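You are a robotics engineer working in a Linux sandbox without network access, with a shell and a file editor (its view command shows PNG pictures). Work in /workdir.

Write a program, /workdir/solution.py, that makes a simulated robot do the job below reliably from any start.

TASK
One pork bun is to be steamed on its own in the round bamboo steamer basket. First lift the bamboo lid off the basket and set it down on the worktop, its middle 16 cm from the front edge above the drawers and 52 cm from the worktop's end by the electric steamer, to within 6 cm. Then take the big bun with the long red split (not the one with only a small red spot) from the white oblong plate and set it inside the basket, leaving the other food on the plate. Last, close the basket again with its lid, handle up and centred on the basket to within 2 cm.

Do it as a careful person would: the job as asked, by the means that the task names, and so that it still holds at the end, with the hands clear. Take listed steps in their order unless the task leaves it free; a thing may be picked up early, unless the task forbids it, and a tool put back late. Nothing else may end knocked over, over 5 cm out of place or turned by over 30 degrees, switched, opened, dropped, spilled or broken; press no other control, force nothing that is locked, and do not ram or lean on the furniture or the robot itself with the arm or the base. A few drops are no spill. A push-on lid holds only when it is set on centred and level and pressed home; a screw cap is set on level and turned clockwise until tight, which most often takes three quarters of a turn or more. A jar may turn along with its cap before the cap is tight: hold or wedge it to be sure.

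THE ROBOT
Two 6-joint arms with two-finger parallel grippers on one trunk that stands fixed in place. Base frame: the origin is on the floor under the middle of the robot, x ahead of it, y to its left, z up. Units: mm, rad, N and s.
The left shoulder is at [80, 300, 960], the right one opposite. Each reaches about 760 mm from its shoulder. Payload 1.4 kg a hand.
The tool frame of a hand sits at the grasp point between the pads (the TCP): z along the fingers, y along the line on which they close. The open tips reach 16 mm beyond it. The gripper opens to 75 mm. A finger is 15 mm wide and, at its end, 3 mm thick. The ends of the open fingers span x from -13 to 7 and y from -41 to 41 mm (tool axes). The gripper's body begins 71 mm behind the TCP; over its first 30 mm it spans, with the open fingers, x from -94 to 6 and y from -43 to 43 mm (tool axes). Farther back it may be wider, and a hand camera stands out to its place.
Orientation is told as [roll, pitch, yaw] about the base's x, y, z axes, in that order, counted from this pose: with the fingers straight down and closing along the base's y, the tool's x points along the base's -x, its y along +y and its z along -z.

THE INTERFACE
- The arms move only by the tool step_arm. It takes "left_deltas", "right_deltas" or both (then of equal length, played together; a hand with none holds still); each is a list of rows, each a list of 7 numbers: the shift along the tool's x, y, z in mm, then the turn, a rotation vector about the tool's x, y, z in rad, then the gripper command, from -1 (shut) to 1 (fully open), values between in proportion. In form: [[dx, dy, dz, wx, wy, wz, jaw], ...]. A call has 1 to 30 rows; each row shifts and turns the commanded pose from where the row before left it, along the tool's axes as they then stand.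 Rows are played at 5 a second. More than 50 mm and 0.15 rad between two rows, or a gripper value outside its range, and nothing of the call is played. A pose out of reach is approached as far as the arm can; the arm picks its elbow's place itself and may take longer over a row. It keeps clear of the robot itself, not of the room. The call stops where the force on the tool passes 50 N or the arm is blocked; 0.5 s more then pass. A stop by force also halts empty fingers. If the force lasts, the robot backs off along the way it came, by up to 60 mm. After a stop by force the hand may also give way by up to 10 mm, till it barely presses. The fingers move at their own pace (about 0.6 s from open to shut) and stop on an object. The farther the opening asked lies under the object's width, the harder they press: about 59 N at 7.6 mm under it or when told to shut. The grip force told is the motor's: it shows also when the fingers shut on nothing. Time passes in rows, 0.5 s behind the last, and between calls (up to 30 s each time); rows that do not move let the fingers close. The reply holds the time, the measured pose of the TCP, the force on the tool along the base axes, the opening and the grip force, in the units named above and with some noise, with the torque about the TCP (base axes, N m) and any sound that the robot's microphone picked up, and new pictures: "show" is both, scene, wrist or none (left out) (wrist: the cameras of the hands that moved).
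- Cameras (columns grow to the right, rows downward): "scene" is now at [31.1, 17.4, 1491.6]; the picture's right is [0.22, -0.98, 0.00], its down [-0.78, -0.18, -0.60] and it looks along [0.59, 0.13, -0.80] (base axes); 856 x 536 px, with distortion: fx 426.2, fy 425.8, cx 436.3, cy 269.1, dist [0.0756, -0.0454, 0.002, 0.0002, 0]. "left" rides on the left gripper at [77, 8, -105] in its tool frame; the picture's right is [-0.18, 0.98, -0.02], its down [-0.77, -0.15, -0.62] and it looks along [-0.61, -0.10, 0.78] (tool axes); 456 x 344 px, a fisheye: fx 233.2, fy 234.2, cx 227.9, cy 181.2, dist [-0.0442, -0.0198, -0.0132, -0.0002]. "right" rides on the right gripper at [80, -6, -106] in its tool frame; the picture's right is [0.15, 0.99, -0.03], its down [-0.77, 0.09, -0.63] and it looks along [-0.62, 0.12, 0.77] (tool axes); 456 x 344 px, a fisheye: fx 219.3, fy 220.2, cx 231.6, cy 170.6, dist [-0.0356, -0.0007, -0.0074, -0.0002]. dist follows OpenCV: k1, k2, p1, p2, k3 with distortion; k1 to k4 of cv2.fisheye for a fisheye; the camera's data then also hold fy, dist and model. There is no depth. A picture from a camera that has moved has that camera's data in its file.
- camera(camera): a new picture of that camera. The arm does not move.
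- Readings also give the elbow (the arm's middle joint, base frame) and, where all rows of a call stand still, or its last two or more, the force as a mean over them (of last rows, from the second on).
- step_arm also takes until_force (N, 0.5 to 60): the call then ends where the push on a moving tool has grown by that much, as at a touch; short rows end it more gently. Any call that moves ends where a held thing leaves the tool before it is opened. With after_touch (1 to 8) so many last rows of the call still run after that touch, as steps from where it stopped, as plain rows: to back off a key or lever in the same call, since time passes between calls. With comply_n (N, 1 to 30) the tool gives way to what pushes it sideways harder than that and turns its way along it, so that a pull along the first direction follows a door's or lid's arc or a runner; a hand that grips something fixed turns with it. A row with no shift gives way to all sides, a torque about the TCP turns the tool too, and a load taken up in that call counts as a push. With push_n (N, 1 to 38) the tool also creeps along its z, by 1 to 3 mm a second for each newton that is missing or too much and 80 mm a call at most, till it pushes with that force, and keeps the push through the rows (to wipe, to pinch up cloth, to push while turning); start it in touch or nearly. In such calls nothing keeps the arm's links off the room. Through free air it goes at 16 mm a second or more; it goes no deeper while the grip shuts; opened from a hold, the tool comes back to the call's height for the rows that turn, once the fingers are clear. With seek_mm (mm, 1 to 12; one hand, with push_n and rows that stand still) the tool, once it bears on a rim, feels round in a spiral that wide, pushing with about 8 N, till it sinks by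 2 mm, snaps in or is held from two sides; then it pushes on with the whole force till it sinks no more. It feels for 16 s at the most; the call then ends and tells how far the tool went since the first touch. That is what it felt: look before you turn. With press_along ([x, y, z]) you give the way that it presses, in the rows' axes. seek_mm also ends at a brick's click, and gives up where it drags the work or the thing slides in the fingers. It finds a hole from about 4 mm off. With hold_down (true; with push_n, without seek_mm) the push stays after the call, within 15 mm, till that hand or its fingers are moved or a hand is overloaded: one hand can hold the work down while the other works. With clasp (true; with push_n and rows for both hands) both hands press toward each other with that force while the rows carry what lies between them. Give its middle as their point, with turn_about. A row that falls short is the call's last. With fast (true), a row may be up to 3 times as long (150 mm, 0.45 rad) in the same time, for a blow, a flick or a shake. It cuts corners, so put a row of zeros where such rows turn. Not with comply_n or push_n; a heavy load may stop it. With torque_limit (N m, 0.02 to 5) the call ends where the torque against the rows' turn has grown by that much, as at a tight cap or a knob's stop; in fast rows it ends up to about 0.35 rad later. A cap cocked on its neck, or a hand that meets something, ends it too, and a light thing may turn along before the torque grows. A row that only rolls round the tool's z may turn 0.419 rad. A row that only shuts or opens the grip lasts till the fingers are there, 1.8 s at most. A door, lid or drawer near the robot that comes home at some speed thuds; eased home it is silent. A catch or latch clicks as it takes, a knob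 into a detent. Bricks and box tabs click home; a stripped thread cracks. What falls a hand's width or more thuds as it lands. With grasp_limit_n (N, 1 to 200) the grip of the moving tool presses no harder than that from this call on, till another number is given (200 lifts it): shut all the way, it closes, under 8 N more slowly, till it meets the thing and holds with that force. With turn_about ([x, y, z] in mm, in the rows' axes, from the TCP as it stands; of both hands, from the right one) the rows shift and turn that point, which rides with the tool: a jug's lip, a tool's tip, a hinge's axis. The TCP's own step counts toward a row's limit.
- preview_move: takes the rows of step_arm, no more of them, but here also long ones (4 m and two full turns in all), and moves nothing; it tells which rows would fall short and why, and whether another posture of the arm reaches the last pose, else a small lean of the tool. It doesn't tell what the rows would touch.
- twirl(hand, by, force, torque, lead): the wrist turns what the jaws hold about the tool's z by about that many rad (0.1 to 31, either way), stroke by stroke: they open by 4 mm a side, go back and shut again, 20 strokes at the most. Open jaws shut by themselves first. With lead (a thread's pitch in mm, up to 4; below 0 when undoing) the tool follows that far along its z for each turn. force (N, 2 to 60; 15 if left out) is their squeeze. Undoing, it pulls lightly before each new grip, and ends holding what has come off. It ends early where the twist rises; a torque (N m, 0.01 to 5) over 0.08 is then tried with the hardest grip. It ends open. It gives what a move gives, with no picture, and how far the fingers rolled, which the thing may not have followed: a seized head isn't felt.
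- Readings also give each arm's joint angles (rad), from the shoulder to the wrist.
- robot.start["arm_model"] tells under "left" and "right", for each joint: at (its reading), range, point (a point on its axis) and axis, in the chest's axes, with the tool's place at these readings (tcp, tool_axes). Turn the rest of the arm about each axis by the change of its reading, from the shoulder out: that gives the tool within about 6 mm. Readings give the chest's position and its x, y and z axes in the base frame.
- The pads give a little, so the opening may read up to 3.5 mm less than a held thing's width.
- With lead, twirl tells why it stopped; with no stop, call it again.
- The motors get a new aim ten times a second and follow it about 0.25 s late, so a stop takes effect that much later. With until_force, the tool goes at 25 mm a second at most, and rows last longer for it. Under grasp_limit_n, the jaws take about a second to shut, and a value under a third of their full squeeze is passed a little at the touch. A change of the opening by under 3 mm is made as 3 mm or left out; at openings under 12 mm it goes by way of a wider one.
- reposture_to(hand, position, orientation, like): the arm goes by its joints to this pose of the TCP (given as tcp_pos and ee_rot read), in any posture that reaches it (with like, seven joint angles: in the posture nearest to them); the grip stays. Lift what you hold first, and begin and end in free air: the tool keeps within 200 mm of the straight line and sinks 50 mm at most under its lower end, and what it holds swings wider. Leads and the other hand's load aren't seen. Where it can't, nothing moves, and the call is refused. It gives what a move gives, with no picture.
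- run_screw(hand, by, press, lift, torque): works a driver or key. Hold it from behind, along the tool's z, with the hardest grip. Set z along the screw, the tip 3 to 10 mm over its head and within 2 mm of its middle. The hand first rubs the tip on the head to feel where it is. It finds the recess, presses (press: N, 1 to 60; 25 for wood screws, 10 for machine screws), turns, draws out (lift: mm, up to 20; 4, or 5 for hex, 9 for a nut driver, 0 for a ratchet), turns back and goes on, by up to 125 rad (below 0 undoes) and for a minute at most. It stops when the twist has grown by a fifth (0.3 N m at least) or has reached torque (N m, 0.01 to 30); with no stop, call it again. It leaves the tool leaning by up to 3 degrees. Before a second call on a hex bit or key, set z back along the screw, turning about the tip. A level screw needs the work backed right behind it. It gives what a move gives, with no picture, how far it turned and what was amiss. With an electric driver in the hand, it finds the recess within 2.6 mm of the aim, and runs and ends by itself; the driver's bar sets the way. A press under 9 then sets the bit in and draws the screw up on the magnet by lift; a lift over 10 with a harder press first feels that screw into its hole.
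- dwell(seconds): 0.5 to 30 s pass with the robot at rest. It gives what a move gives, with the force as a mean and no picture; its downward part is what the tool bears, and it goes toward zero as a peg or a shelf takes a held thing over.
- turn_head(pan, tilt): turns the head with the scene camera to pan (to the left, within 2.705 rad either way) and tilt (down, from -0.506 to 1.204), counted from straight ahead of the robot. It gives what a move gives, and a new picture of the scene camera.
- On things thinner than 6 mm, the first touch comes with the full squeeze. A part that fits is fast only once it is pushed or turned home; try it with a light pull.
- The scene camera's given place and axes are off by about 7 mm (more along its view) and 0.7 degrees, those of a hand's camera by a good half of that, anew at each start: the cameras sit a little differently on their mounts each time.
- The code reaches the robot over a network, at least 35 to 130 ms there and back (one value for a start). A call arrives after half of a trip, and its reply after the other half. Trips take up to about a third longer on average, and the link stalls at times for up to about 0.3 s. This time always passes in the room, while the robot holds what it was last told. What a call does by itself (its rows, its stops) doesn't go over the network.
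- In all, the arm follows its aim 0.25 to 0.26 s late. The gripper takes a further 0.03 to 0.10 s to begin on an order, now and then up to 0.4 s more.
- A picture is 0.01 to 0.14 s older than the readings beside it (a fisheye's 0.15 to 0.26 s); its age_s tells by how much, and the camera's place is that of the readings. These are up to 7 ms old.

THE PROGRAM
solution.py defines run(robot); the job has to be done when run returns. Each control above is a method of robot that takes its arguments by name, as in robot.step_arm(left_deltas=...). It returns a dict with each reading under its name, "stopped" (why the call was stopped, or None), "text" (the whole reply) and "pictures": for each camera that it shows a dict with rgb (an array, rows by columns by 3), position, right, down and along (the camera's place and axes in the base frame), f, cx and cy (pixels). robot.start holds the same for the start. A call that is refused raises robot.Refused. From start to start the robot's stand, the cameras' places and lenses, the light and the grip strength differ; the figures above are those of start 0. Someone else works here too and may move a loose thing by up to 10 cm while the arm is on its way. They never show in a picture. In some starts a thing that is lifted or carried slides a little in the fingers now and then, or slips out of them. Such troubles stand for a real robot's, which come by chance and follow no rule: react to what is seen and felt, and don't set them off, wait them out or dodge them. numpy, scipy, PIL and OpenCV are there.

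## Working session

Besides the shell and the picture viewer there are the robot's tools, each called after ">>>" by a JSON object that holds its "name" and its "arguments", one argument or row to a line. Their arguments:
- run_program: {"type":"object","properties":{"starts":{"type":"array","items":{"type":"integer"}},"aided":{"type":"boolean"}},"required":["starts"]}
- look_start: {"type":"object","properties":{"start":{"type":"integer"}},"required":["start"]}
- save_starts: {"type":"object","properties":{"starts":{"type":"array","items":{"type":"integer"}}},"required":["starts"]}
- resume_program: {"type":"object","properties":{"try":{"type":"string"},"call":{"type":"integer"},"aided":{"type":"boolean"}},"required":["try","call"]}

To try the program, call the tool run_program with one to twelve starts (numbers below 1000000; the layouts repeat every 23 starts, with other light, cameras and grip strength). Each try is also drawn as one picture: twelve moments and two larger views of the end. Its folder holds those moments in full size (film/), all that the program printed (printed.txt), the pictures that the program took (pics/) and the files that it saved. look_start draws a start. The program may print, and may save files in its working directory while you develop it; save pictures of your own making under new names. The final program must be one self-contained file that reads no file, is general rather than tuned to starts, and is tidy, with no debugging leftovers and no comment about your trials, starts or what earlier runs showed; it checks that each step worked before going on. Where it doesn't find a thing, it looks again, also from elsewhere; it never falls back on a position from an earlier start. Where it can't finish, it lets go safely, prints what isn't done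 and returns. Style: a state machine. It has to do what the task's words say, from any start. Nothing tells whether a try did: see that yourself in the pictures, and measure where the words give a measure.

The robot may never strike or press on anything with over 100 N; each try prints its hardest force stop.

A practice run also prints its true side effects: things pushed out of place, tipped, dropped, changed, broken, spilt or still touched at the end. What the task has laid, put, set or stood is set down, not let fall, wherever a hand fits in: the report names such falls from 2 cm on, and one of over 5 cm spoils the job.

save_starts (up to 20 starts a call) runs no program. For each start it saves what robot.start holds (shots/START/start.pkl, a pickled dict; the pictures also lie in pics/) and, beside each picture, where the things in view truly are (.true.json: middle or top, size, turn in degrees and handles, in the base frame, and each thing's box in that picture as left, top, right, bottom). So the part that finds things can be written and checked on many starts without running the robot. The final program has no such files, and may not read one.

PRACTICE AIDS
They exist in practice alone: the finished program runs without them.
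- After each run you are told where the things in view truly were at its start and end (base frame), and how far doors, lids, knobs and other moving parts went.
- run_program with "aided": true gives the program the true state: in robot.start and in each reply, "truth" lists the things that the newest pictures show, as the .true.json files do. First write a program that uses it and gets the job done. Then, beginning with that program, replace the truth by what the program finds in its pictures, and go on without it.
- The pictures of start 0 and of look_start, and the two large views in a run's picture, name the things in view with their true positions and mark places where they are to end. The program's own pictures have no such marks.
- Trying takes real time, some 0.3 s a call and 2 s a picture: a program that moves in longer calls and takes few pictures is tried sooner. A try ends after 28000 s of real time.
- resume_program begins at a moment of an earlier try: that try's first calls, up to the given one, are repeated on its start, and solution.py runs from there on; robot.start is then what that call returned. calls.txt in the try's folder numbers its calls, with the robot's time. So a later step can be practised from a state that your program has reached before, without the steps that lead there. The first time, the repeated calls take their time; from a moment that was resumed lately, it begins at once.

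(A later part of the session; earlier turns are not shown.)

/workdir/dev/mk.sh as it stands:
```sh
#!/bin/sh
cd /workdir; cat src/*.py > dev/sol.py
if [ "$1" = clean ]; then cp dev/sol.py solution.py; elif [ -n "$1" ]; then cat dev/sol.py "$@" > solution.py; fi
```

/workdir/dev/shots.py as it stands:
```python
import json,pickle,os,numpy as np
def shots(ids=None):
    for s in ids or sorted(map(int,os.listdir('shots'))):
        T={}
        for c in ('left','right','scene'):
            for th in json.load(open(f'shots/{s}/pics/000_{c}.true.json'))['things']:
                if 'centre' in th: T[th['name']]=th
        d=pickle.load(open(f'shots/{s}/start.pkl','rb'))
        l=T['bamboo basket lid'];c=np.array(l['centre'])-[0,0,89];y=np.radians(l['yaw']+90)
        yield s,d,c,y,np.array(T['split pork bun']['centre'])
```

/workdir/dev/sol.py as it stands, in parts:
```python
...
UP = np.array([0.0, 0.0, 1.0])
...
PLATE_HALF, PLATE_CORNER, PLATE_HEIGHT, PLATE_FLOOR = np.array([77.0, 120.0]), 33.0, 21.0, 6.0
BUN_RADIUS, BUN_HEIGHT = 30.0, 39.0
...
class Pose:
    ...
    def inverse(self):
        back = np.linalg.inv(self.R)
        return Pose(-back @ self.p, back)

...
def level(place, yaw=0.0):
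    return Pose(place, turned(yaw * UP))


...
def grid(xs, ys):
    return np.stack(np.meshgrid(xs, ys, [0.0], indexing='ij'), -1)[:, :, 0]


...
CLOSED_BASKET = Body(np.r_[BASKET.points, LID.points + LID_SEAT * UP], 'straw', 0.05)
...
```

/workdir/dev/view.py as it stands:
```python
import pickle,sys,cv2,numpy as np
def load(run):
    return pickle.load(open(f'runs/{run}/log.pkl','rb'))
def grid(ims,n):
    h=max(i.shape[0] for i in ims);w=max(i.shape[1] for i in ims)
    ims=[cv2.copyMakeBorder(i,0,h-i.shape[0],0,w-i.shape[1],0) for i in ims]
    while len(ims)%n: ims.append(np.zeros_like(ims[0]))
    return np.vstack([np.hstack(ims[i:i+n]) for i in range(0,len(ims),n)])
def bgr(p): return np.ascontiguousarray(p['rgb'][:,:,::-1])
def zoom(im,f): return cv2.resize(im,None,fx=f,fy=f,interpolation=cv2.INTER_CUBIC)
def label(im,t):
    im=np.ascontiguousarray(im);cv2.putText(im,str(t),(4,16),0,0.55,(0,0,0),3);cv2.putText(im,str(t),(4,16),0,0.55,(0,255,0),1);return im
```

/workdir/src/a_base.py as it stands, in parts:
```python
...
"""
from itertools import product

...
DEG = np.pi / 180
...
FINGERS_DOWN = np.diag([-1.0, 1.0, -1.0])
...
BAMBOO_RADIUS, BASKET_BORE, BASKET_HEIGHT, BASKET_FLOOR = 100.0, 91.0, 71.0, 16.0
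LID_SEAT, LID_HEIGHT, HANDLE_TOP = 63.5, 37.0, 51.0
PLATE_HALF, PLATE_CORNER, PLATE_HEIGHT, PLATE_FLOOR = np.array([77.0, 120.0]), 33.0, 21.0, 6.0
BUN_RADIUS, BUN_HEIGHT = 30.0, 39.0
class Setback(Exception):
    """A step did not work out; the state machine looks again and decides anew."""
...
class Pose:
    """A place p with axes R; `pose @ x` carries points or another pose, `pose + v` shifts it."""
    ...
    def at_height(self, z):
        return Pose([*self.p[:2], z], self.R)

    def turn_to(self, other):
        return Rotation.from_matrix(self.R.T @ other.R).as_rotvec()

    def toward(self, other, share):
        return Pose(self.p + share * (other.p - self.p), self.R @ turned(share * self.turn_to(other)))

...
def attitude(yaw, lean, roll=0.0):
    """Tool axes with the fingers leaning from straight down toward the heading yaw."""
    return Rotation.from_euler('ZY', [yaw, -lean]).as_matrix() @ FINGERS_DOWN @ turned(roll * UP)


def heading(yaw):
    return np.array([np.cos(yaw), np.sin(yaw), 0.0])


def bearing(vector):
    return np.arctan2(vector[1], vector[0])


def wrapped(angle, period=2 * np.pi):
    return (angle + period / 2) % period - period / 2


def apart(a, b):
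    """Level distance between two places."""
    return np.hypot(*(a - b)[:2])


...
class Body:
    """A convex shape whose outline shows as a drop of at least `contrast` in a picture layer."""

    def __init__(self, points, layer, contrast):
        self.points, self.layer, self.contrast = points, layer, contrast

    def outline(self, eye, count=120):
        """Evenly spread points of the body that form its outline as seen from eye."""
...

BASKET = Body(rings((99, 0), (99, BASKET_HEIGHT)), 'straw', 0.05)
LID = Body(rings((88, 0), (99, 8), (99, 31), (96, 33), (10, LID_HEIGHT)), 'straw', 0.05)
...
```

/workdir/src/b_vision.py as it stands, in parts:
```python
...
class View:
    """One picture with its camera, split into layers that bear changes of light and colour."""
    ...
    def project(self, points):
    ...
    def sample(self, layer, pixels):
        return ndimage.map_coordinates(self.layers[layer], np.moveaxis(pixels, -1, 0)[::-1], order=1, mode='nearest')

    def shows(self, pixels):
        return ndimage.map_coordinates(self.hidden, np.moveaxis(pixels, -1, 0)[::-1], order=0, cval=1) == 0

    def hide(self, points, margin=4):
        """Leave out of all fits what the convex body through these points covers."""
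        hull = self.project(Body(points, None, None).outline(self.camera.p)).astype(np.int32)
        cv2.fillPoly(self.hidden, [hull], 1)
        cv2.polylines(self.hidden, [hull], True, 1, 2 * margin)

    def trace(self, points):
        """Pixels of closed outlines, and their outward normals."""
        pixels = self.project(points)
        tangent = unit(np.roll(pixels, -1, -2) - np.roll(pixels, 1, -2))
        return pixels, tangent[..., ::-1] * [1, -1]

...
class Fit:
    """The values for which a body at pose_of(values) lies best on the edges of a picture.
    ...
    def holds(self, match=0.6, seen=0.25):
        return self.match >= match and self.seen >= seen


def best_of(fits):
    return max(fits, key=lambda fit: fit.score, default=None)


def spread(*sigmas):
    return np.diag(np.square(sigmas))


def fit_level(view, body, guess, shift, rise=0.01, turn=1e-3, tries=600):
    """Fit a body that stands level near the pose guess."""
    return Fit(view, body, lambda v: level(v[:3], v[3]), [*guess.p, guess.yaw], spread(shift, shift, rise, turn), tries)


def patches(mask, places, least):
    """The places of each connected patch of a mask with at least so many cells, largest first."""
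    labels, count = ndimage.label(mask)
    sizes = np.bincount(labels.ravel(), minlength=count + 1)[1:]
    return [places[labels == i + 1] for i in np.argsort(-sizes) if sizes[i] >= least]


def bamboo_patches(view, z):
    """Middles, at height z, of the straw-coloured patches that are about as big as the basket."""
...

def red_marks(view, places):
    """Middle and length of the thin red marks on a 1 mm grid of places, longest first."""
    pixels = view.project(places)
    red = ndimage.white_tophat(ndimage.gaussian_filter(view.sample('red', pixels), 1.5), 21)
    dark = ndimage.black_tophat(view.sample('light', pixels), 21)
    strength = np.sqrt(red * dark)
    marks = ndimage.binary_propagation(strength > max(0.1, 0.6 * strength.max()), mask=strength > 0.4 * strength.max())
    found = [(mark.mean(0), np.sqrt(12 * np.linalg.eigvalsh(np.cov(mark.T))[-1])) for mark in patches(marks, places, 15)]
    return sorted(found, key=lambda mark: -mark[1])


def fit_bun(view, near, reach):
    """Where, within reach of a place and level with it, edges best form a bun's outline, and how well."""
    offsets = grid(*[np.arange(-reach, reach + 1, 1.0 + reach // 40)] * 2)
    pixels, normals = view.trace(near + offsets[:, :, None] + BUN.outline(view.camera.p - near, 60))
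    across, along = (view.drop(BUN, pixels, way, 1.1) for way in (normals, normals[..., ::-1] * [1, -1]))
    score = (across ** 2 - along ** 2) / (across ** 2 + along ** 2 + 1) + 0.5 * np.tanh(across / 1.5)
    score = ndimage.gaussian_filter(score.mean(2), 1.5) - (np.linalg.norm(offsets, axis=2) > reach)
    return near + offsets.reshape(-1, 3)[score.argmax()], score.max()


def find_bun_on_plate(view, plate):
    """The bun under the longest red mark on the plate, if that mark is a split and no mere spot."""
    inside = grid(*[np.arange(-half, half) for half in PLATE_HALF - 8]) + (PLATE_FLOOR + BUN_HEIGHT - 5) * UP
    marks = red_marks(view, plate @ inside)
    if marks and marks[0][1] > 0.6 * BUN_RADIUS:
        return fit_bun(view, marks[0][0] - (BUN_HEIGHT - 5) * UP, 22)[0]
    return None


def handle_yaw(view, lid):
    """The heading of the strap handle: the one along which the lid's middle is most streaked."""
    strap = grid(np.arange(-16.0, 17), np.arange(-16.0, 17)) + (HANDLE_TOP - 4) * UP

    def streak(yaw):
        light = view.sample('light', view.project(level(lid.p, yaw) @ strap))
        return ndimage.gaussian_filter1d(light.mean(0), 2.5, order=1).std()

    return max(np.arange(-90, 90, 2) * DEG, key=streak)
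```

View /workdir/tmp/a.png

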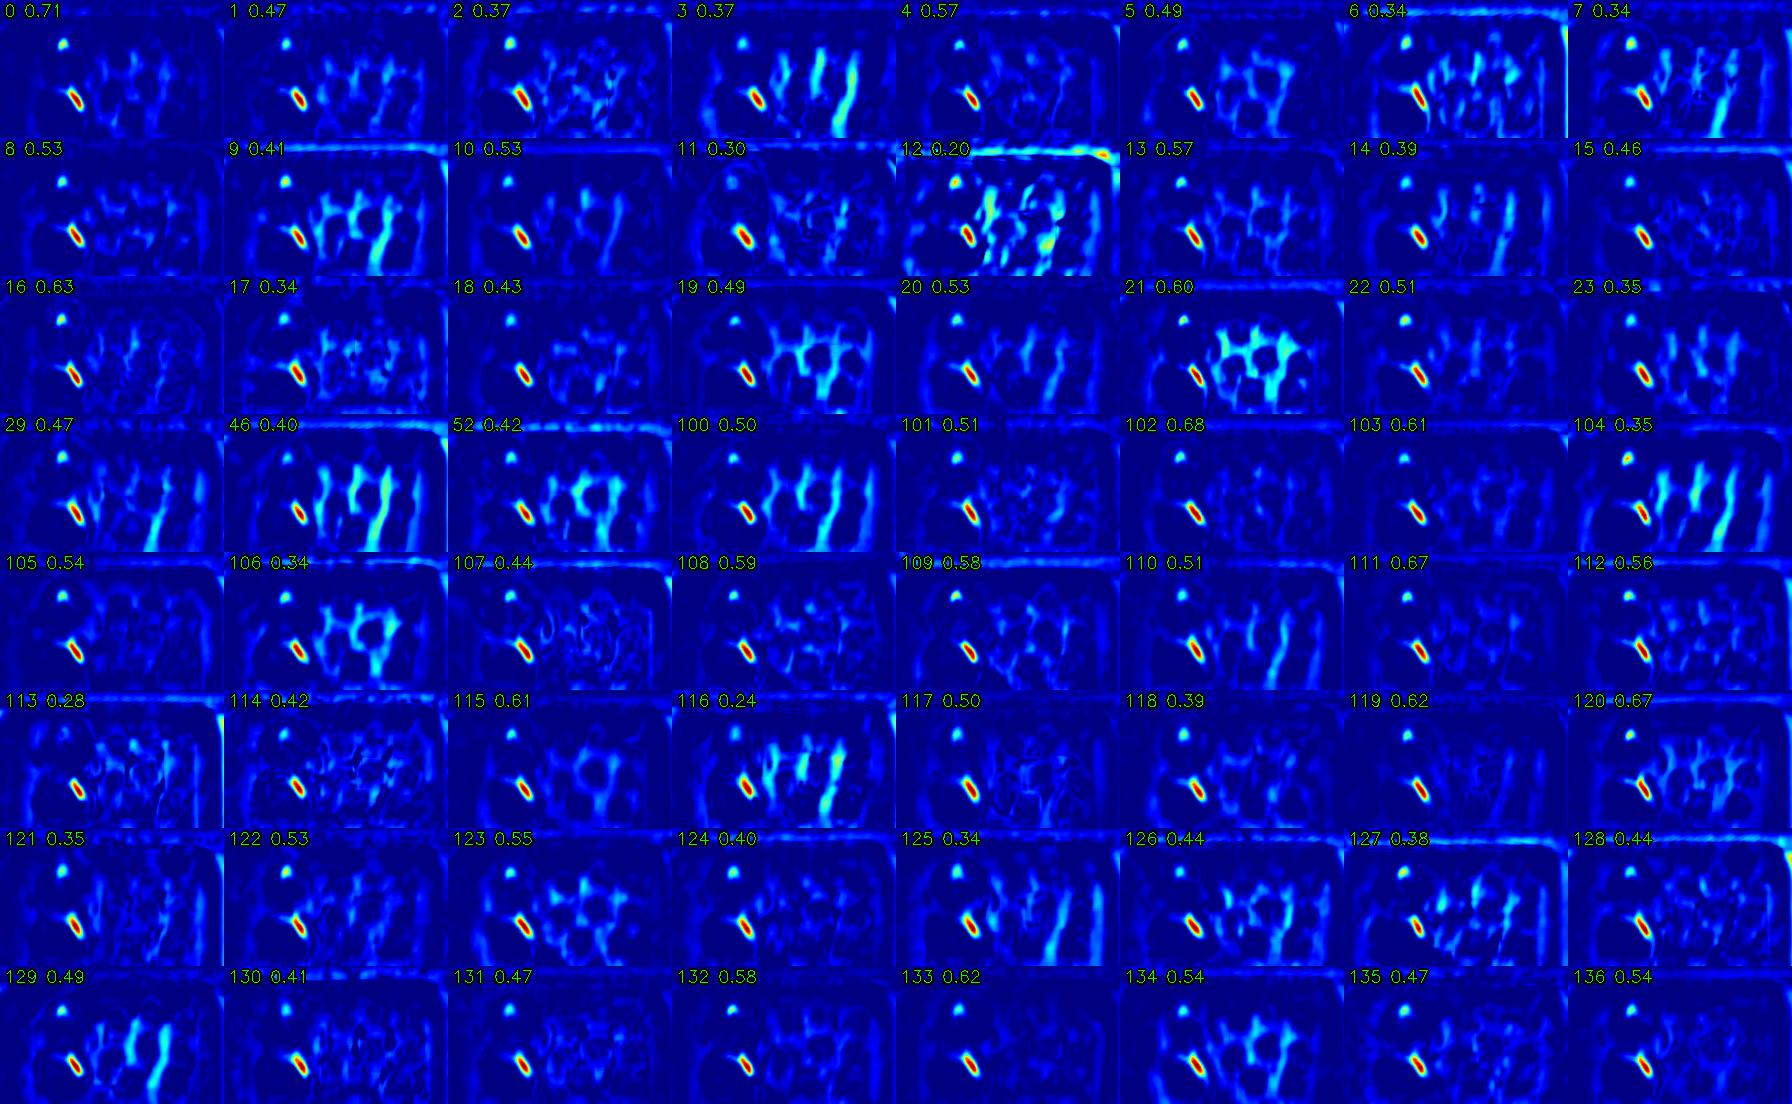

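```bash
cd /workdir; python3 - <<'EOF'
b=open('src/b_vision.py').read()
i,j=b.index('def red_marks'),b.index('def fit_bun')
b=b[:i]+'''def red_marks(view, places):
    """Middle, length and strength of the thin dark red marks on a 1 mm grid of places."""
    pixels = view.project(places)
    red = ndimage.gaussian_filter(view.sample('red', pixels), 1.5)
    red = np.minimum(ndimage.white_tophat(red, 21), np.maximum(red - np.percentile(red, 60), 0))
    strength = np.sqrt(red * ndimage.black_tophat(view.sample('light', pixels), 21)) * view.shows(pixels)
    for peak in np.argwhere((strength == ndimage.maximum_filter(strength, 31)) & (strength > 0.1)):
        labels, _ = ndimage.label(strength > 0.5 * strength[tuple(peak)])
        mark = places[labels == labels[tuple(peak)]]
        if len(mark) > 10:
            yield mark.mean(0), np.sqrt(16 * np.linalg.eigvalsh(np.cov(mark.T))[-1]), strength[tuple(peak)]


'''+b[j:]
open('src/b_vision.py','w').write(b)
EOF
dev/mk.sh
cat > tmp/t3.py <<'EOF'
import sys,time;sys.path.insert(0,'dev')
from sol import *
from shots import *
import view as V
np.set_printoptions(precision=2,suppress=True,linewidth=200)
PL=pickle.load(open('tmp/pl.pkl','rb'));C={'split':[],'spot':[],'other':[]}
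for s,d,c,y,b in shots():
    k,pl=PL[s];view=View(d['pictures']['scene']);view.hide(k@CLOSED_BASKET.points,2)
    inside = grid(*[np.arange(-half, half) for half in PLATE_HALF - 15]) + (PLATE_FLOOR + BUN_HEIGHT - 5) * UP
    for m,l,st in red_marks(view,pl@inside):
        bn,sc=fit_bun(view,m-34*UP,22);q=(level(k.p,y).inverse()@m)[:2]
        C['split' if np.hypot(*(q-[182,-157]))<18 else 'spot' if np.hypot(*(q-[236,-143]))<18 else 'other'].append([s,l,st,sc,*(bn-k.p-(b-c))[:2]])
for k,a in C.items():
    a=np.array(a);print(k,len(a),a.min(0),np.median(a,0),a.max(0))
print(a[np.argsort(-a[:,3])[:5]])
EOF
python3 tmp/t3.py
```

```text
split 67 [ 0.   17.78  0.19  0.71 -6.64 -5.13] [106.    22.06   0.47   0.89   1.06  -1.89] [139.    25.76   0.71   1.1    6.34   4.09]
spot 59 [  0.     7.42   0.11   0.44  50.48 -14.1 ] [107.    10.77   0.23   0.55  63.94   5.37] [139.    12.62   0.45   0.77  72.05  23.59]
other 321 [   0.      5.39    0.1     0.16  -31.14 -143.5 ] [106.    50.18   0.13   0.4   66.28 -66.8 ] [139.   253.16   0.25   0.75 108.4   51.14]
[[130.    11.07   0.1    0.75  66.21  21.92]
 [105.    25.62   0.13   0.7   65.12  11.7 ]
 [134.    29.16   0.1    0.65 -17.53  10.58]
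 [105.    15.5    0.15   0.64  64.78  -0.87]
 [110.    23.63   0.11   0.64  59.75   0.73]]
```

```bash
cd /workdir; python3 - <<'EOF'
b=open('src/b_vision.py').read()
i,j=b.index('    def hide('),b.index('    def trace(')
b=b[:i]+'''    def without(self, *bodies, margin=3):
        """This view less what convex bodies cover, each given by its points."""
        view = copy(self)
        view.hidden = self.hidden.copy()
        for points in bodies:
            hull = self.project(Body(points).outline(self.camera.p)).astype(np.int32)
            cv2.fillPoly(view.hidden, [hull], 1)
            cv2.polylines(view.hidden, [hull], True, 1, 2 * margin)
        return view

'''+b[j:]
i,j=b.index('def find_bun_on_plate'),b.index('def handle_yaw')
b=b[:i]+'''def find_split_bun(view, floor):
    """The bun with a long red split, and no mere spot, over a 1 mm grid of places on its support."""
    top = (BUN_HEIGHT - 5) * UP
    found = [(*fit_bun(view, middle - top, 22), strength) for middle, length, strength in red_marks(view, floor + top)
             if BUN_RADIUS / 2 < length < 2 * BUN_RADIUS and strength > 0.15]
    found = [(score * strength, place) for place, score, strength in found if score > 0.55]
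    return max(found, key=lambda entry: entry[0])[1] if found else None


def find_bun_on_bamboo(view, middle, radius):
    """The bun as a pale patch on the straw-coloured disc round middle."""
    offsets = grid(*[np.arange(-radius, radius, 2.0)] * 2)
    pixels = view.project(middle + offsets + BUN_HEIGHT * 0.6 * UP)
    pale = (view.sample('straw', pixels) < 0.17) & view.shows(pixels) & (np.linalg.norm(offsets, axis=2) < radius)
    found = patches(ndimage.binary_opening(ndimage.binary_closing(pale, iterations=3), iterations=6), middle + offsets, 250)
    return found[0].mean(0) if found else None


def find_basket_and_lid(view, last):
    """The basket, which stood at `last`, and its lid, which is on it or beside it."""
    z = last.p[2]
    spots = [Pose(middle).at_height(z) for middle in bamboo_patches(view, z + 35) if apart(middle, last.p) < 600]
    closed = best_of(fit_level(view, CLOSED_BASKET, spot, 12) for spot in spots)
    baskets, lids = ([fit_level(view, body, spot, 12) for spot in spots] for body in (BASKET, LID))
    pairs = [(basket, lid) for basket, lid in product(baskets, lids)
             if apart(basket.pose.p, lid.pose.p) > 1.9 * BAMBOO_RADIUS and basket.holds() and lid.holds()]
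    if pairs:
        basket, lid = max(pairs, key=lambda pair: pair[0].score + pair[1].score)
        return basket.pose, lid.pose
    if closed is None or not closed.holds(0.4):
        raise Setback('the basket and its lid are not both in sight')
    lid = fit_level(view, LID, closed.pose + LID_SEAT * UP, 8)
    basket = fit_level(view.without(lid.pose @ LID.points), BASKET, closed.pose, 8)
    return basket.pose, lid.pose


'''+b[j:]
open('src/b_vision.py','w').write(b)
a=open('src/a_base.py').read()
a=a.replace("from itertools import product","from collections import Counter\nfrom copy import copy\nfrom itertools import product")
a=a.replace("def __init__(self, points, layer, contrast):","def __init__(self, points, layer='straw', contrast=0.05):").replace(", 'straw', 0.05)",")")
open('src/a_base.py','w').write(a)
EOF
cat > src/c_arm.py <<'EOF'
# ---------------------------------------------------------------- the arms

class Arm:
    """One arm, moved by where its hand truly is.

    `error` holds what the hand's camera has taught: six joint offsets and a shift of the frame.
    `aim` is the pose that the rows played so far command, as the robot itself counts it.
    """

    SHOULDER, LINKS, HAND, CRANK = 20.0, np.array([264.0, 252.2, 74.0]), 166.4, 44.0
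    LONGEST, WIDEST = 514.0, 75.0
    LOWEST = np.array([-2.5, -1.53, -np.inf, -1.29, -1.53, -2.05])
    HIGHEST = np.array([2.5, 2.05, 2.6, 1.77, 1.53, 2.05])
    FRICTION = np.array([0.18, 0.62, 0.42, 0.48, 0.3, 0.26]) * DEG
    UNKNOWN = spread(*np.array([1.0, 1.0, 1.0, 2.5, 2.5, 2.5]) * DEG, 8, 8, 8)
    DRIFT = spread(*np.array([0.2, 0.2, 0.2, 0.6, 0.6, 0.6]) * DEG, 3, 3, 3)

    def __init__(self, robot, side):
        self.robot, self.side = robot, side
        outward = 1 if side == 'left' else -1
        self.foot = np.array(robot.start['chest position']) + [*robot.start['arm_model'][side]['point'][0][:2], 0]
        self.rest = Pose(self.foot + [230, 230 * outward, 120], attitude(40 * DEG * outward, 45 * DEG))
        self.error, self.doubt = np.zeros(9), self.UNKNOWN
        self.jaw, self.parked, self.loaded = 1.0, False, False
        self.take(robot.start)
        self.aim = self.read
        camera = self.read.inverse() @ View(robot.start['pictures'][side]).camera
        self.cube = camera @ [0, 0, -12]

    # kinematics

    def forward(self, joints):
        out, left = heading(joints[0]), heading(joints[0] + np.pi / 2)
        pitches = np.cumsum(joints[1:4])
        links = np.outer(np.sin(pitches), out) + np.outer(np.cos(pitches), UP)
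        z = np.cos(joints[4]) * links[2] + np.sin(joints[4]) * left
        unrolled = np.cos(pitches[2]) * out - np.sin(pitches[2]) * UP
        x = np.cos(joints[5]) * unrolled + np.sin(joints[5]) * np.cross(z, unrolled)
        place = self.foot + self.SHOULDER * out + self.LINKS @ links + self.HAND * z + self.CRANK * x
        return Pose(place, np.c_[x, np.cross(z, x), z])

    def inverse(self, pose):
        """Joint angles for a pose, and the distance from the shoulder to the wrist."""
        x, y, z = pose.R.T
        upper, fore, short = self.LINKS
        wrist = pose.p - self.HAND * z - self.CRANK * x - self.foot
        swing = bearing(wrist)
        out, left = heading(swing), heading(swing + np.pi / 2)
        pitch = np.arctan2(z @ out, z[2])
        ahead, above = wrist @ out - self.SHOULDER - short * np.sin(pitch), wrist[2] - short * np.cos(pitch)
        span = np.hypot(ahead, above)
        elbow = np.arccos(max(-1, min(1, (span ** 2 - upper ** 2 - fore ** 2) / (2 * upper * fore))))
        lift = np.arctan2(ahead, above) - np.arctan2(fore * np.sin(elbow), upper + fore * np.cos(elbow))
        unrolled = np.cos(pitch) * out - np.sin(pitch) * UP
        return np.array([swing, lift, elbow, wrapped(pitch - lift - elbow), np.arcsin(max(-1, min(1, z @ left))),
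                         np.arctan2(-unrolled @ y, unrolled @ x)]), span

    def true_pose(self, error):
        return self.forward(self.joints + error[:6]) + error[6:]

    @property
    def pose(self):
        return self.true_pose(self.error)

    def solve(self, pose):
        """The joint readings at which the hand truly has this pose, and their margin in mm."""
        joints, span = self.inverse(pose + -self.error[6:])
        joints -= self.error[:6]
        return joints, min(self.LONGEST - span, 200 * np.minimum(joints - self.LOWEST, self.HIGHEST - joints).min())

    def slack(self, *poses):
        return min(self.solve(pose)[1] for pose in poses)

    def facing(self, place):
        return bearing(place - self.foot)

    def drawn_in(self, pose, margin=4.0):
        """The pose, drawn toward the shoulder as far as it takes to reach it."""
        nearer = [pose + -pull * heading(self.facing(pose.p)) for pull in range(0, 160, 2)]
        return next((near for near in nearer if self.slack(near) >= margin), None) or max(nearer, key=self.slack)

    def room(self, pose, obstacles, opening):
        """The least gap between the hand, fingertips aside, and rings (middle of top, bore, radius)."""
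        flares = [(-10, 0), (-10, 12), (-30, 0), (-30, 22), (-50, 0), (-50, 38), (-70, 0), (-70, 38)]
        points = [(5, way * (opening / 2 + flare), z) for z, flare in flares for way in (1, -1)]
        points += [(5, y, z) for y in (-43, 0, 43) for z in (-85, -100)]
        points += [self.cube * [share, share, 1] for share in (0.2, 0.4, 0.6, 0.8, 1)]
        radii = np.r_[np.zeros(len(points) - 5), 5, 5, 5, 5, 16]
        points, gaps = pose @ points, []
        for top, bore, radius in obstacles:
            out = np.linalg.norm((points - top)[:, :2], axis=1)
            beside, above = np.maximum(bore - out, out - radius), points[:, 2] - top[2]
            gaps.append(np.where((beside > 0) & (above > 0), np.hypot(beside, above), np.maximum(beside, above)) - radii)
        return np.min(gaps)

    # motion

    def take(self, reply):
        turn = Rotation.from_euler('xyz', reply[self.side + '_ee_rot']).as_matrix()
        self.read = Pose(reply[self.side + '_tcp_pos'], turn @ FINGERS_DOWN)
        self.joints = self.inverse(self.read)[0]
        self.opening = reply[self.side + '_grip_width']

    def play(self, rows, **options):
        for first in range(0, len(rows), 30):
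            chunk = [[*map(float, row), float(self.jaw)] for row in rows[first:first + 30]]
            reply = self.robot.step_arm(**{self.side + '_deltas': chunk}, **options)
            self.take(reply)
            if reply['stopped']:
                self.aim = self.read
                raise Setback(f"the {self.side} arm stopped: {reply['stopped']}")

    def follow(self, path):
        """Go through joint readings, leading each joint by what its friction holds it back."""
        self.parked = False
        joints, lead, rows = self.joints, self.inverse(self.aim)[0] - self.joints, []
        for target in path:
            way, distance, joints = np.sign(target - joints), np.abs(target - joints), target
            fade = np.where(way * lead < self.FRICTION, 0.002, 0.08)
            lead = lead + (way * self.FRICTION - lead) * (1 - np.exp(-distance / fade))
            aim = self.forward(joints + lead)
            for left in range(steps_between(self.aim, aim, 45, 0.13), 0, -1):
                step = self.aim.toward(aim, 1 / left)
                rows.append([*(self.aim.inverse() @ step.p), *self.aim.turn_to(step)])
                self.aim = step
        self.play(rows)

    def move(self, *targets, step=20.0):
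        """Move along straight lines, so many mm a row."""
        path, start = [], self.pose
        for target in targets:
            count = steps_between(start, target, step, step * 0.005)
            path += [start.toward(target, (i + 1) / count) for i in range(count)]
            start = target
        if self.slack(*path) < -8:
            raise Setback(f'the {self.side} arm does not reach that far')
        self.follow([self.solve(self.drawn_in(pose, 0))[0] for pose in path])

    def settle(self, target, step=8.0):
        for _ in range(4):
            self.move(target, step=step)
            if np.linalg.norm(self.pose.p - target.p) < 1.5:
                break

    def swing(self, target):
        """Move joint by joint between two poses in free air."""
        joints = self.solve(self.drawn_in(target))[0]
        count = int(np.abs(joints - self.joints).max() / 0.06) + 1
        self.follow(np.linspace(self.joints, joints, count + 1)[1:])

    def touch_down(self, target, depth):
        """Sink over target till the hand stalls on something; tell whether it did within depth."""
        heights = [self.pose.p[2]]
        while heights[-1] > target.p[2] - depth:
            self.move(target.at_height(heights[-1] - 3))
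            heights.append(self.pose.p[2])
            if len(heights) > 3 and heights[-4] - heights[-1] < 2.5:
                return True
        return False

    def grip(self, opening, force=None):
        self.jaw = 2 * opening / self.WIDEST - 1
        self.play(np.zeros((3, 6)), **({'grasp_limit_n': force} if force else {}))

    def rise_to(self, z):
        if self.pose.p[2] < z - 10:
            self.move(self.drawn_in(self.pose.at_height(z)), step=15)

    def park(self):
        """Go out of the head camera's sight; going there by reposture_to makes `aim` exact again."""
        self.swing(self.rest)
        rest = self.forward(self.solve(self.rest)[0])
        angles = Rotation.from_matrix(rest.R @ FINGERS_DOWN).as_euler('xyz')
        self.take(self.robot.reposture_to(hand=self.side, position=rest.p.tolist(), orientation=angles.tolist()))
        self.aim, self.parked = rest, True

    # the hand's camera

    def view(self):
        """A picture from the resting hand, less what the gripper covers."""
        self.play(np.zeros((2, 6)))
        view = View(self.robot.camera(camera=self.side)['pictures'][self.side])
        sections = [(17, (-13, 8), (-1, 5)), (-52, (-60, 7), (-1, 42)), (-72, (-60, 7), (-1, 42))]
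        fingers = [[(x, way * (self.opening / 2 + y), z) for z, xs, ys in sections for x in xs for y in ys] for way in (1, -1)]
        body = list(product((-94, 6), (-60, 60), (-62, -140)))
        return view.without(*[self.read @ part for part in (*fingers, body)], margin=5)

    def sight(self, body, pose, hiding=()):
        """Correct `error` by a look at a body whose pose is known; tell whether it was there."""
        view = self.view().without(*[self.read @ self.pose.inverse() @ points for points in hiding], margin=6)
        fit = Fit(view, body, lambda error: self.read @ self.true_pose(error).inverse() @ pose,
                  self.error, self.doubt + self.DRIFT)
        if fit.holds():
            self.error, self.doubt = fit.values, fit.covariance
        return fit.holds()


def steps_between(start, end, shift, turn):
    return int(max(np.linalg.norm(end.p - start.p) / shift, np.linalg.norm(start.turn_to(end)) / turn)) + 1


EOF
cat > src/d_plan.py <<'EOF'
# ---------------------------------------------------------------- choosing grips

AMPLE = 14.0
LID_LIFT = 32.0
BUN_GRIP, BUN_HELD, BUN_FREE = 20.0, 32.0, 66.0


class Plan:
    """An option, with its least margin to any limit or obstacle and a cost in like units."""

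    def __init__(self, margin, cost, **details):
        self.margin, self.cost = margin, cost
        self.__dict__.update(details)

    def merit(self):
        return min(self.margin, AMPLE) + 2 * min(self.margin, AMPLE / 3) - self.cost


def best_plan(plans):
    return max(plans, key=Plan.merit)


def degrees(first, last, step):
    return np.arange(first, last + step / 2, step) * DEG


def surface(z):
    return z * UP, -np.inf, np.inf


def disc(place, height, radius):
    return place + height * UP, -np.inf, radius


def wall(basket):
    return basket.p + BASKET_HEIGHT * UP, BASKET_BORE, BAMBOO_RADIUS


def on_handle(yaw, lean):
    """The hand, in the lid's frame, with its fingertips on the lid on both sides of the strap."""
    return Pose((LID_HEIGHT + 16 * np.cos(lean) + 5 * np.sin(lean)) * UP - 3 * heading(yaw), attitude(yaw, lean))


def plan_lid_grip(arm, lid, strap, lean, obstacles):
    """A pinch across the strap; the fingers turn the lid into line if they are a little askew."""
    def option(yaw):
        grip = lid @ on_handle(yaw, lean)
        askew = abs(wrapped(yaw - strap, np.pi)) / DEG
        margin = min(arm.slack(grip, grip + 15 * UP), 2 * arm.room(grip, obstacles, 50))
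        return Plan(margin, (askew / 9) ** 2, grip=grip, yaw=yaw)

    return best_plan(option(strap + end + off) for end in (0, np.pi) for off in degrees(-33, 33, 3))


def plan_lid_rest(arm, goal, leeway, lean, obstacles):
    """Where, within leeway of goal, and with what heading the arm best lets go of the lid."""
    def option(shift, turn):
        yaw = arm.facing(goal) + turn
        grip = Pose(goal + shift) @ on_handle(yaw, lean)
        gaps = [apart(goal + shift, top) - radius - BAMBOO_RADIUS for top, _, radius in obstacles if top[2] > goal[2] + 10]
        margin = min(arm.slack(grip, grip + 15 * UP) - 5, 2 * arm.room(grip, obstacles, 50), *gaps)
        return Plan(margin, np.linalg.norm(shift) / 5 + abs(turn) / DEG / 10, place=goal + shift, yaw=yaw, grip=grip)

    shifts = [share * leeway * heading(way) for share in (0.5, 1) for way in degrees(0, 330, 30) if leeway]
    return best_plan(option(shift, turn) for shift in [np.zeros(3), *shifts] for turn in degrees(-20, 20, 20))


def plan_lid_move(arms, lid, strap, goal, leeway, obstacles):
    def option(arm, lean):
        take, leave = plan_lid_grip(arm, lid, strap, lean, obstacles), plan_lid_rest(arm, goal, leeway, lean, obstacles)
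        cost = take.cost + leave.cost + abs(lean / DEG - 50) / 4
        return Plan(min(take.margin, leave.margin), cost, arm=arm, lean=lean, take=take, leave=leave)

    return best_plan(option(arm, lean) for arm in arms for lean in degrees(44, 66, 2))


def plan_bun_grip(arm, bun, square, lean_after, obstacles):
    """A grip from both sides, best with the heading `square` and about the lean it is let go with."""
    def option(yaw, lean):
        grip = Pose(bun + BUN_GRIP * UP - 3 * heading(yaw), attitude(yaw, lean))
        margin = min(arm.slack(grip, grip + 15 * UP), 1.5 * arm.room(grip, obstacles, arm.WIDEST))
        cost = abs(yaw - square) / DEG / 8 + (abs(lean - lean_after + 5 * DEG) / DEG / 10) ** 2
        return Plan(margin, cost, grip=grip, yaw=yaw, lean=lean)

    return best_plan(option(arm.facing(bun) + turn, lean) for turn in degrees(-48, 48, 6) for lean in degrees(21, 54, 3))


def plan_bun_rest(arm, basket, obstacles):
    """Where in the basket the bun is let go: as near the middle and the floor as the hand gets."""
    yaw = arm.facing(basket.p)

    def option(lean, short, high):
        grip = Pose(basket.p + (BASKET_FLOOR + BUN_GRIP + high) * UP - short * heading(yaw), attitude(yaw, lean))
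        margin = min(arm.slack(grip, grip + 10 * UP) + 3, arm.room(grip, obstacles, BUN_HELD))
        return Plan(margin, abs(lean / DEG - 40) / 6 + short / 6 + high, grip=grip, yaw=yaw, lean=lean)

    return best_plan(option(*choice) for choice in product(degrees(30, 62, 2), range(0, 41, 4), range(2, 15, 3)))


def plan_bun_move(arms, bun, square, basket, obstacles):
    def option(arm):
        leave = plan_bun_rest(arm, basket, obstacles)
        take = plan_bun_grip(arm, bun, square, leave.lean, obstacles)
        return Plan(min(take.margin, leave.margin + 8), take.cost + leave.cost / 4, arm=arm, take=take, leave=leave)

    return best_plan(option(arm) for arm in arms)


def plan_plate_slide(arms, plate, stops, obstacles):
    """A pinch on the plate's front rim, one finger under it, that the arm can lead through all stops."""
    half_width = PLATE_HALF[0] * np.linalg.norm(plate.R[:, 0])

    def option(arm, along, turn, lean, roll):
        hold = Pose([2 - half_width, along, PLATE_HEIGHT], attitude(turn, lean, roll))
        grips = [stop @ hold for stop in stops]
        margin = min(arm.slack(*grips), *(arm.room(grip, obstacles, 25) for grip in grips))
        return Plan(margin, abs(along) / 8 + abs(turn) / DEG + (lean / DEG - 50) / 2, arm=arm, hold=hold, grips=grips)

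    return best_plan(option(arm, along, turn, lean, -np.sign(arm.foot[1]) * np.pi / 2) for arm in arms
                     for along, turn, lean in product(range(-45, 46, 15), degrees(-5, 5, 5), degrees(50, 68, 3)))


EOF
dev/mk.sh
cat > dev/t_plan.py <<'EOF'
import sys,time;sys.path.insert(0,'dev')
from sol import *
from shots import *
np.set_printoptions(precision=0,suppress=True,linewidth=200)
class Rb: pass
r=lambda x:int(round(x))
for s,d,c,y,b in shots([int(a) for a in sys.argv[1:]] or [0,1,2,3,4,5,6,7,8,9,11,12,14,15,16,17]):
    rb=Rb();rb.start=d;arms=[Arm(rb,'left'),Arm(rb,'right')];k=Pose(c);w=level(c,y)@Pose([-165,250,0]);goal=w@[160,-520,0]
    obs=[surface(c[2]),wall(k)];t=time.time()
    p=plan_lid_move(arms,k+LID_SEAT*UP,y+np.pi/2,goal,30,obs)
    txt=f'{s} lid {p.arm.side[0]} m{r(p.take.margin)}/{r(p.leave.margin)} lean{r(p.lean/DEG)} askew{r(wrapped(p.take.yaw-y-np.pi/2,np.pi)/DEG)} sh{r(apart(p.leave.place,goal))}'
    obs.append(disc(p.leave.place,LID_HEIGHT,100));b=b.copy();b[2]=c[2]+6
    for bun in (b,w@[135,-733,6]):
        q=plan_bun_move(arms,bun,y,k,obs);txt+=f' | {q.arm.side[0]} take m{r(q.take.margin)} y{r((q.take.yaw-y)/DEG)} l{r(q.take.lean/DEG)}'
    txt+=f' leave m{r(q.leave.margin)} l{r(q.leave.lean/DEG)} sh{r(apart(q.leave.grip.p,c))} z{r(q.leave.grip.p[2]-c[2])}'
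    pl=w@level([374,-439,0],2*DEG)
    q=plan_plate_slide(arms,pl,[pl,w@level([210,-490,0]),w@level([165,-780,0])],[disc(c,115,100)])
    print(txt,f'| plate {q.arm.side[0]} m{r(q.margin)} al{r(q.hold.p[1])} l{r(np.arccos(-q.hold.R[2,2])/DEG)} t{r(bearing(q.hold.R[:,2])/DEG)}',round(time.time()-t,1))
EOF
python3 dev/t_plan.py
```

```text
0 lid l m16/22 lean56 askew9 sh0 | r take m-40 y11 l54 | r take m44 y-1 l45 leave m12 l50 sh0 z38 | plate r m14 al-15 l50 t0 1.1
1 lid l m14/26 lean52 askew6 sh0 | r take m-20 y7 l54 | r take m45 y0 l42 leave m17 l48 sh0 z38 | plate r m20 al-30 l50 t0 1.1
2 lid l m17/15 lean60 askew9 sh0 | l take m-71 y-26 l54 | r take m37 y-3 l48 leave m9 l54 sh4 z38 | plate r m18 al-15 l53 t0 1.1
3 lid l m34/21 lean50 askew0 sh0 | r take m4 y-1 l54 | r take m47 y0 l36 leave m21 l40 sh0 z38 | plate r m22 al-30 l50 t0 1.1
4 lid l m15/21 lean56 askew15 sh0 | r take m-28 y8 l54 | r take m45 y1 l42 leave m15 l48 sh0 z38 | plate r m25 al-30 l50 t0 1.1
5 lid l m45/19 lean54 askew0 sh0 | r take m5 y-4 l54 | r take m47 y2 l36 leave m24 l40 sh0 z38 | plate r m20 al-30 l50 t0 1.1
6 lid l m13/16 lean62 askew12 sh0 | l take m-82 y-25 l54 | r take m15 y-1 l51 leave m3 l58 sh24 z41 | plate r m17 al-30 l65 t0 1.1
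7 lid l m39/16 lean60 askew0 sh0 | r take m-3 y0 l54 | r take m47 y1 l36 leave m17 l40 sh0 z38 | plate r m25 al-30 l50 t0 1.1
8 lid l m34/27 lean50 askew0 sh0 | l take m-8 y-42 l54 | r take m47 y2 l36 leave m14 l42 sh0 z38 | plate r m21 al-30 l50 t0 1.1
9 lid l m50/33 lean50 askew0 sh0 | l take m-8 y-7 l54 | r take m47 y1 l36 leave m17 l42 sh0 z38 | plate r m24 al-30 l50 t0 1.1
11 lid l m14/56 lean54 askew21 sh0 | l take m-32 y-18 l54 | r take m21 y0 l51 leave m2 l60 sh24 z38 | plate r m15 al-30 l50 t0 1.1
12 lid r m13/15 lean64 askew-30 sh0 | r take m-81 y7 l54 | r take m21 y0 l45 leave m15 l46 sh0 z38 | plate r m14 al-15 l59 t0 1.1
14 lid r m15/68 lean52 askew-6 sh0 | r take m9 y3 l51 | r take m47 y2 l36 leave m19 l40 sh0 z38 | plate r m25 al-30 l50 t0 1.0
15 lid l m17/38 lean50 askew6 sh0 | l take m-13 y-30 l54 | r take m21 y-3 l51 leave m6 l58 sh4 z38 | plate r m17 al-30 l50 t0 1.0
16 lid l m35/56 lean50 askew0 sh0 | l take m11 y-4 l54 | r take m47 y-2 l36 leave m23 l40 sh0 z38 | plate r m19 al-30 l50 t0 1.0
17 lid l m43/19 lean50 askew0 sh0 | r take m3 y3 l54 | r take m47 y-2 l36 leave m19 l40 sh0 z38 | plate r m16 al-15 l50 t0 1.0
```

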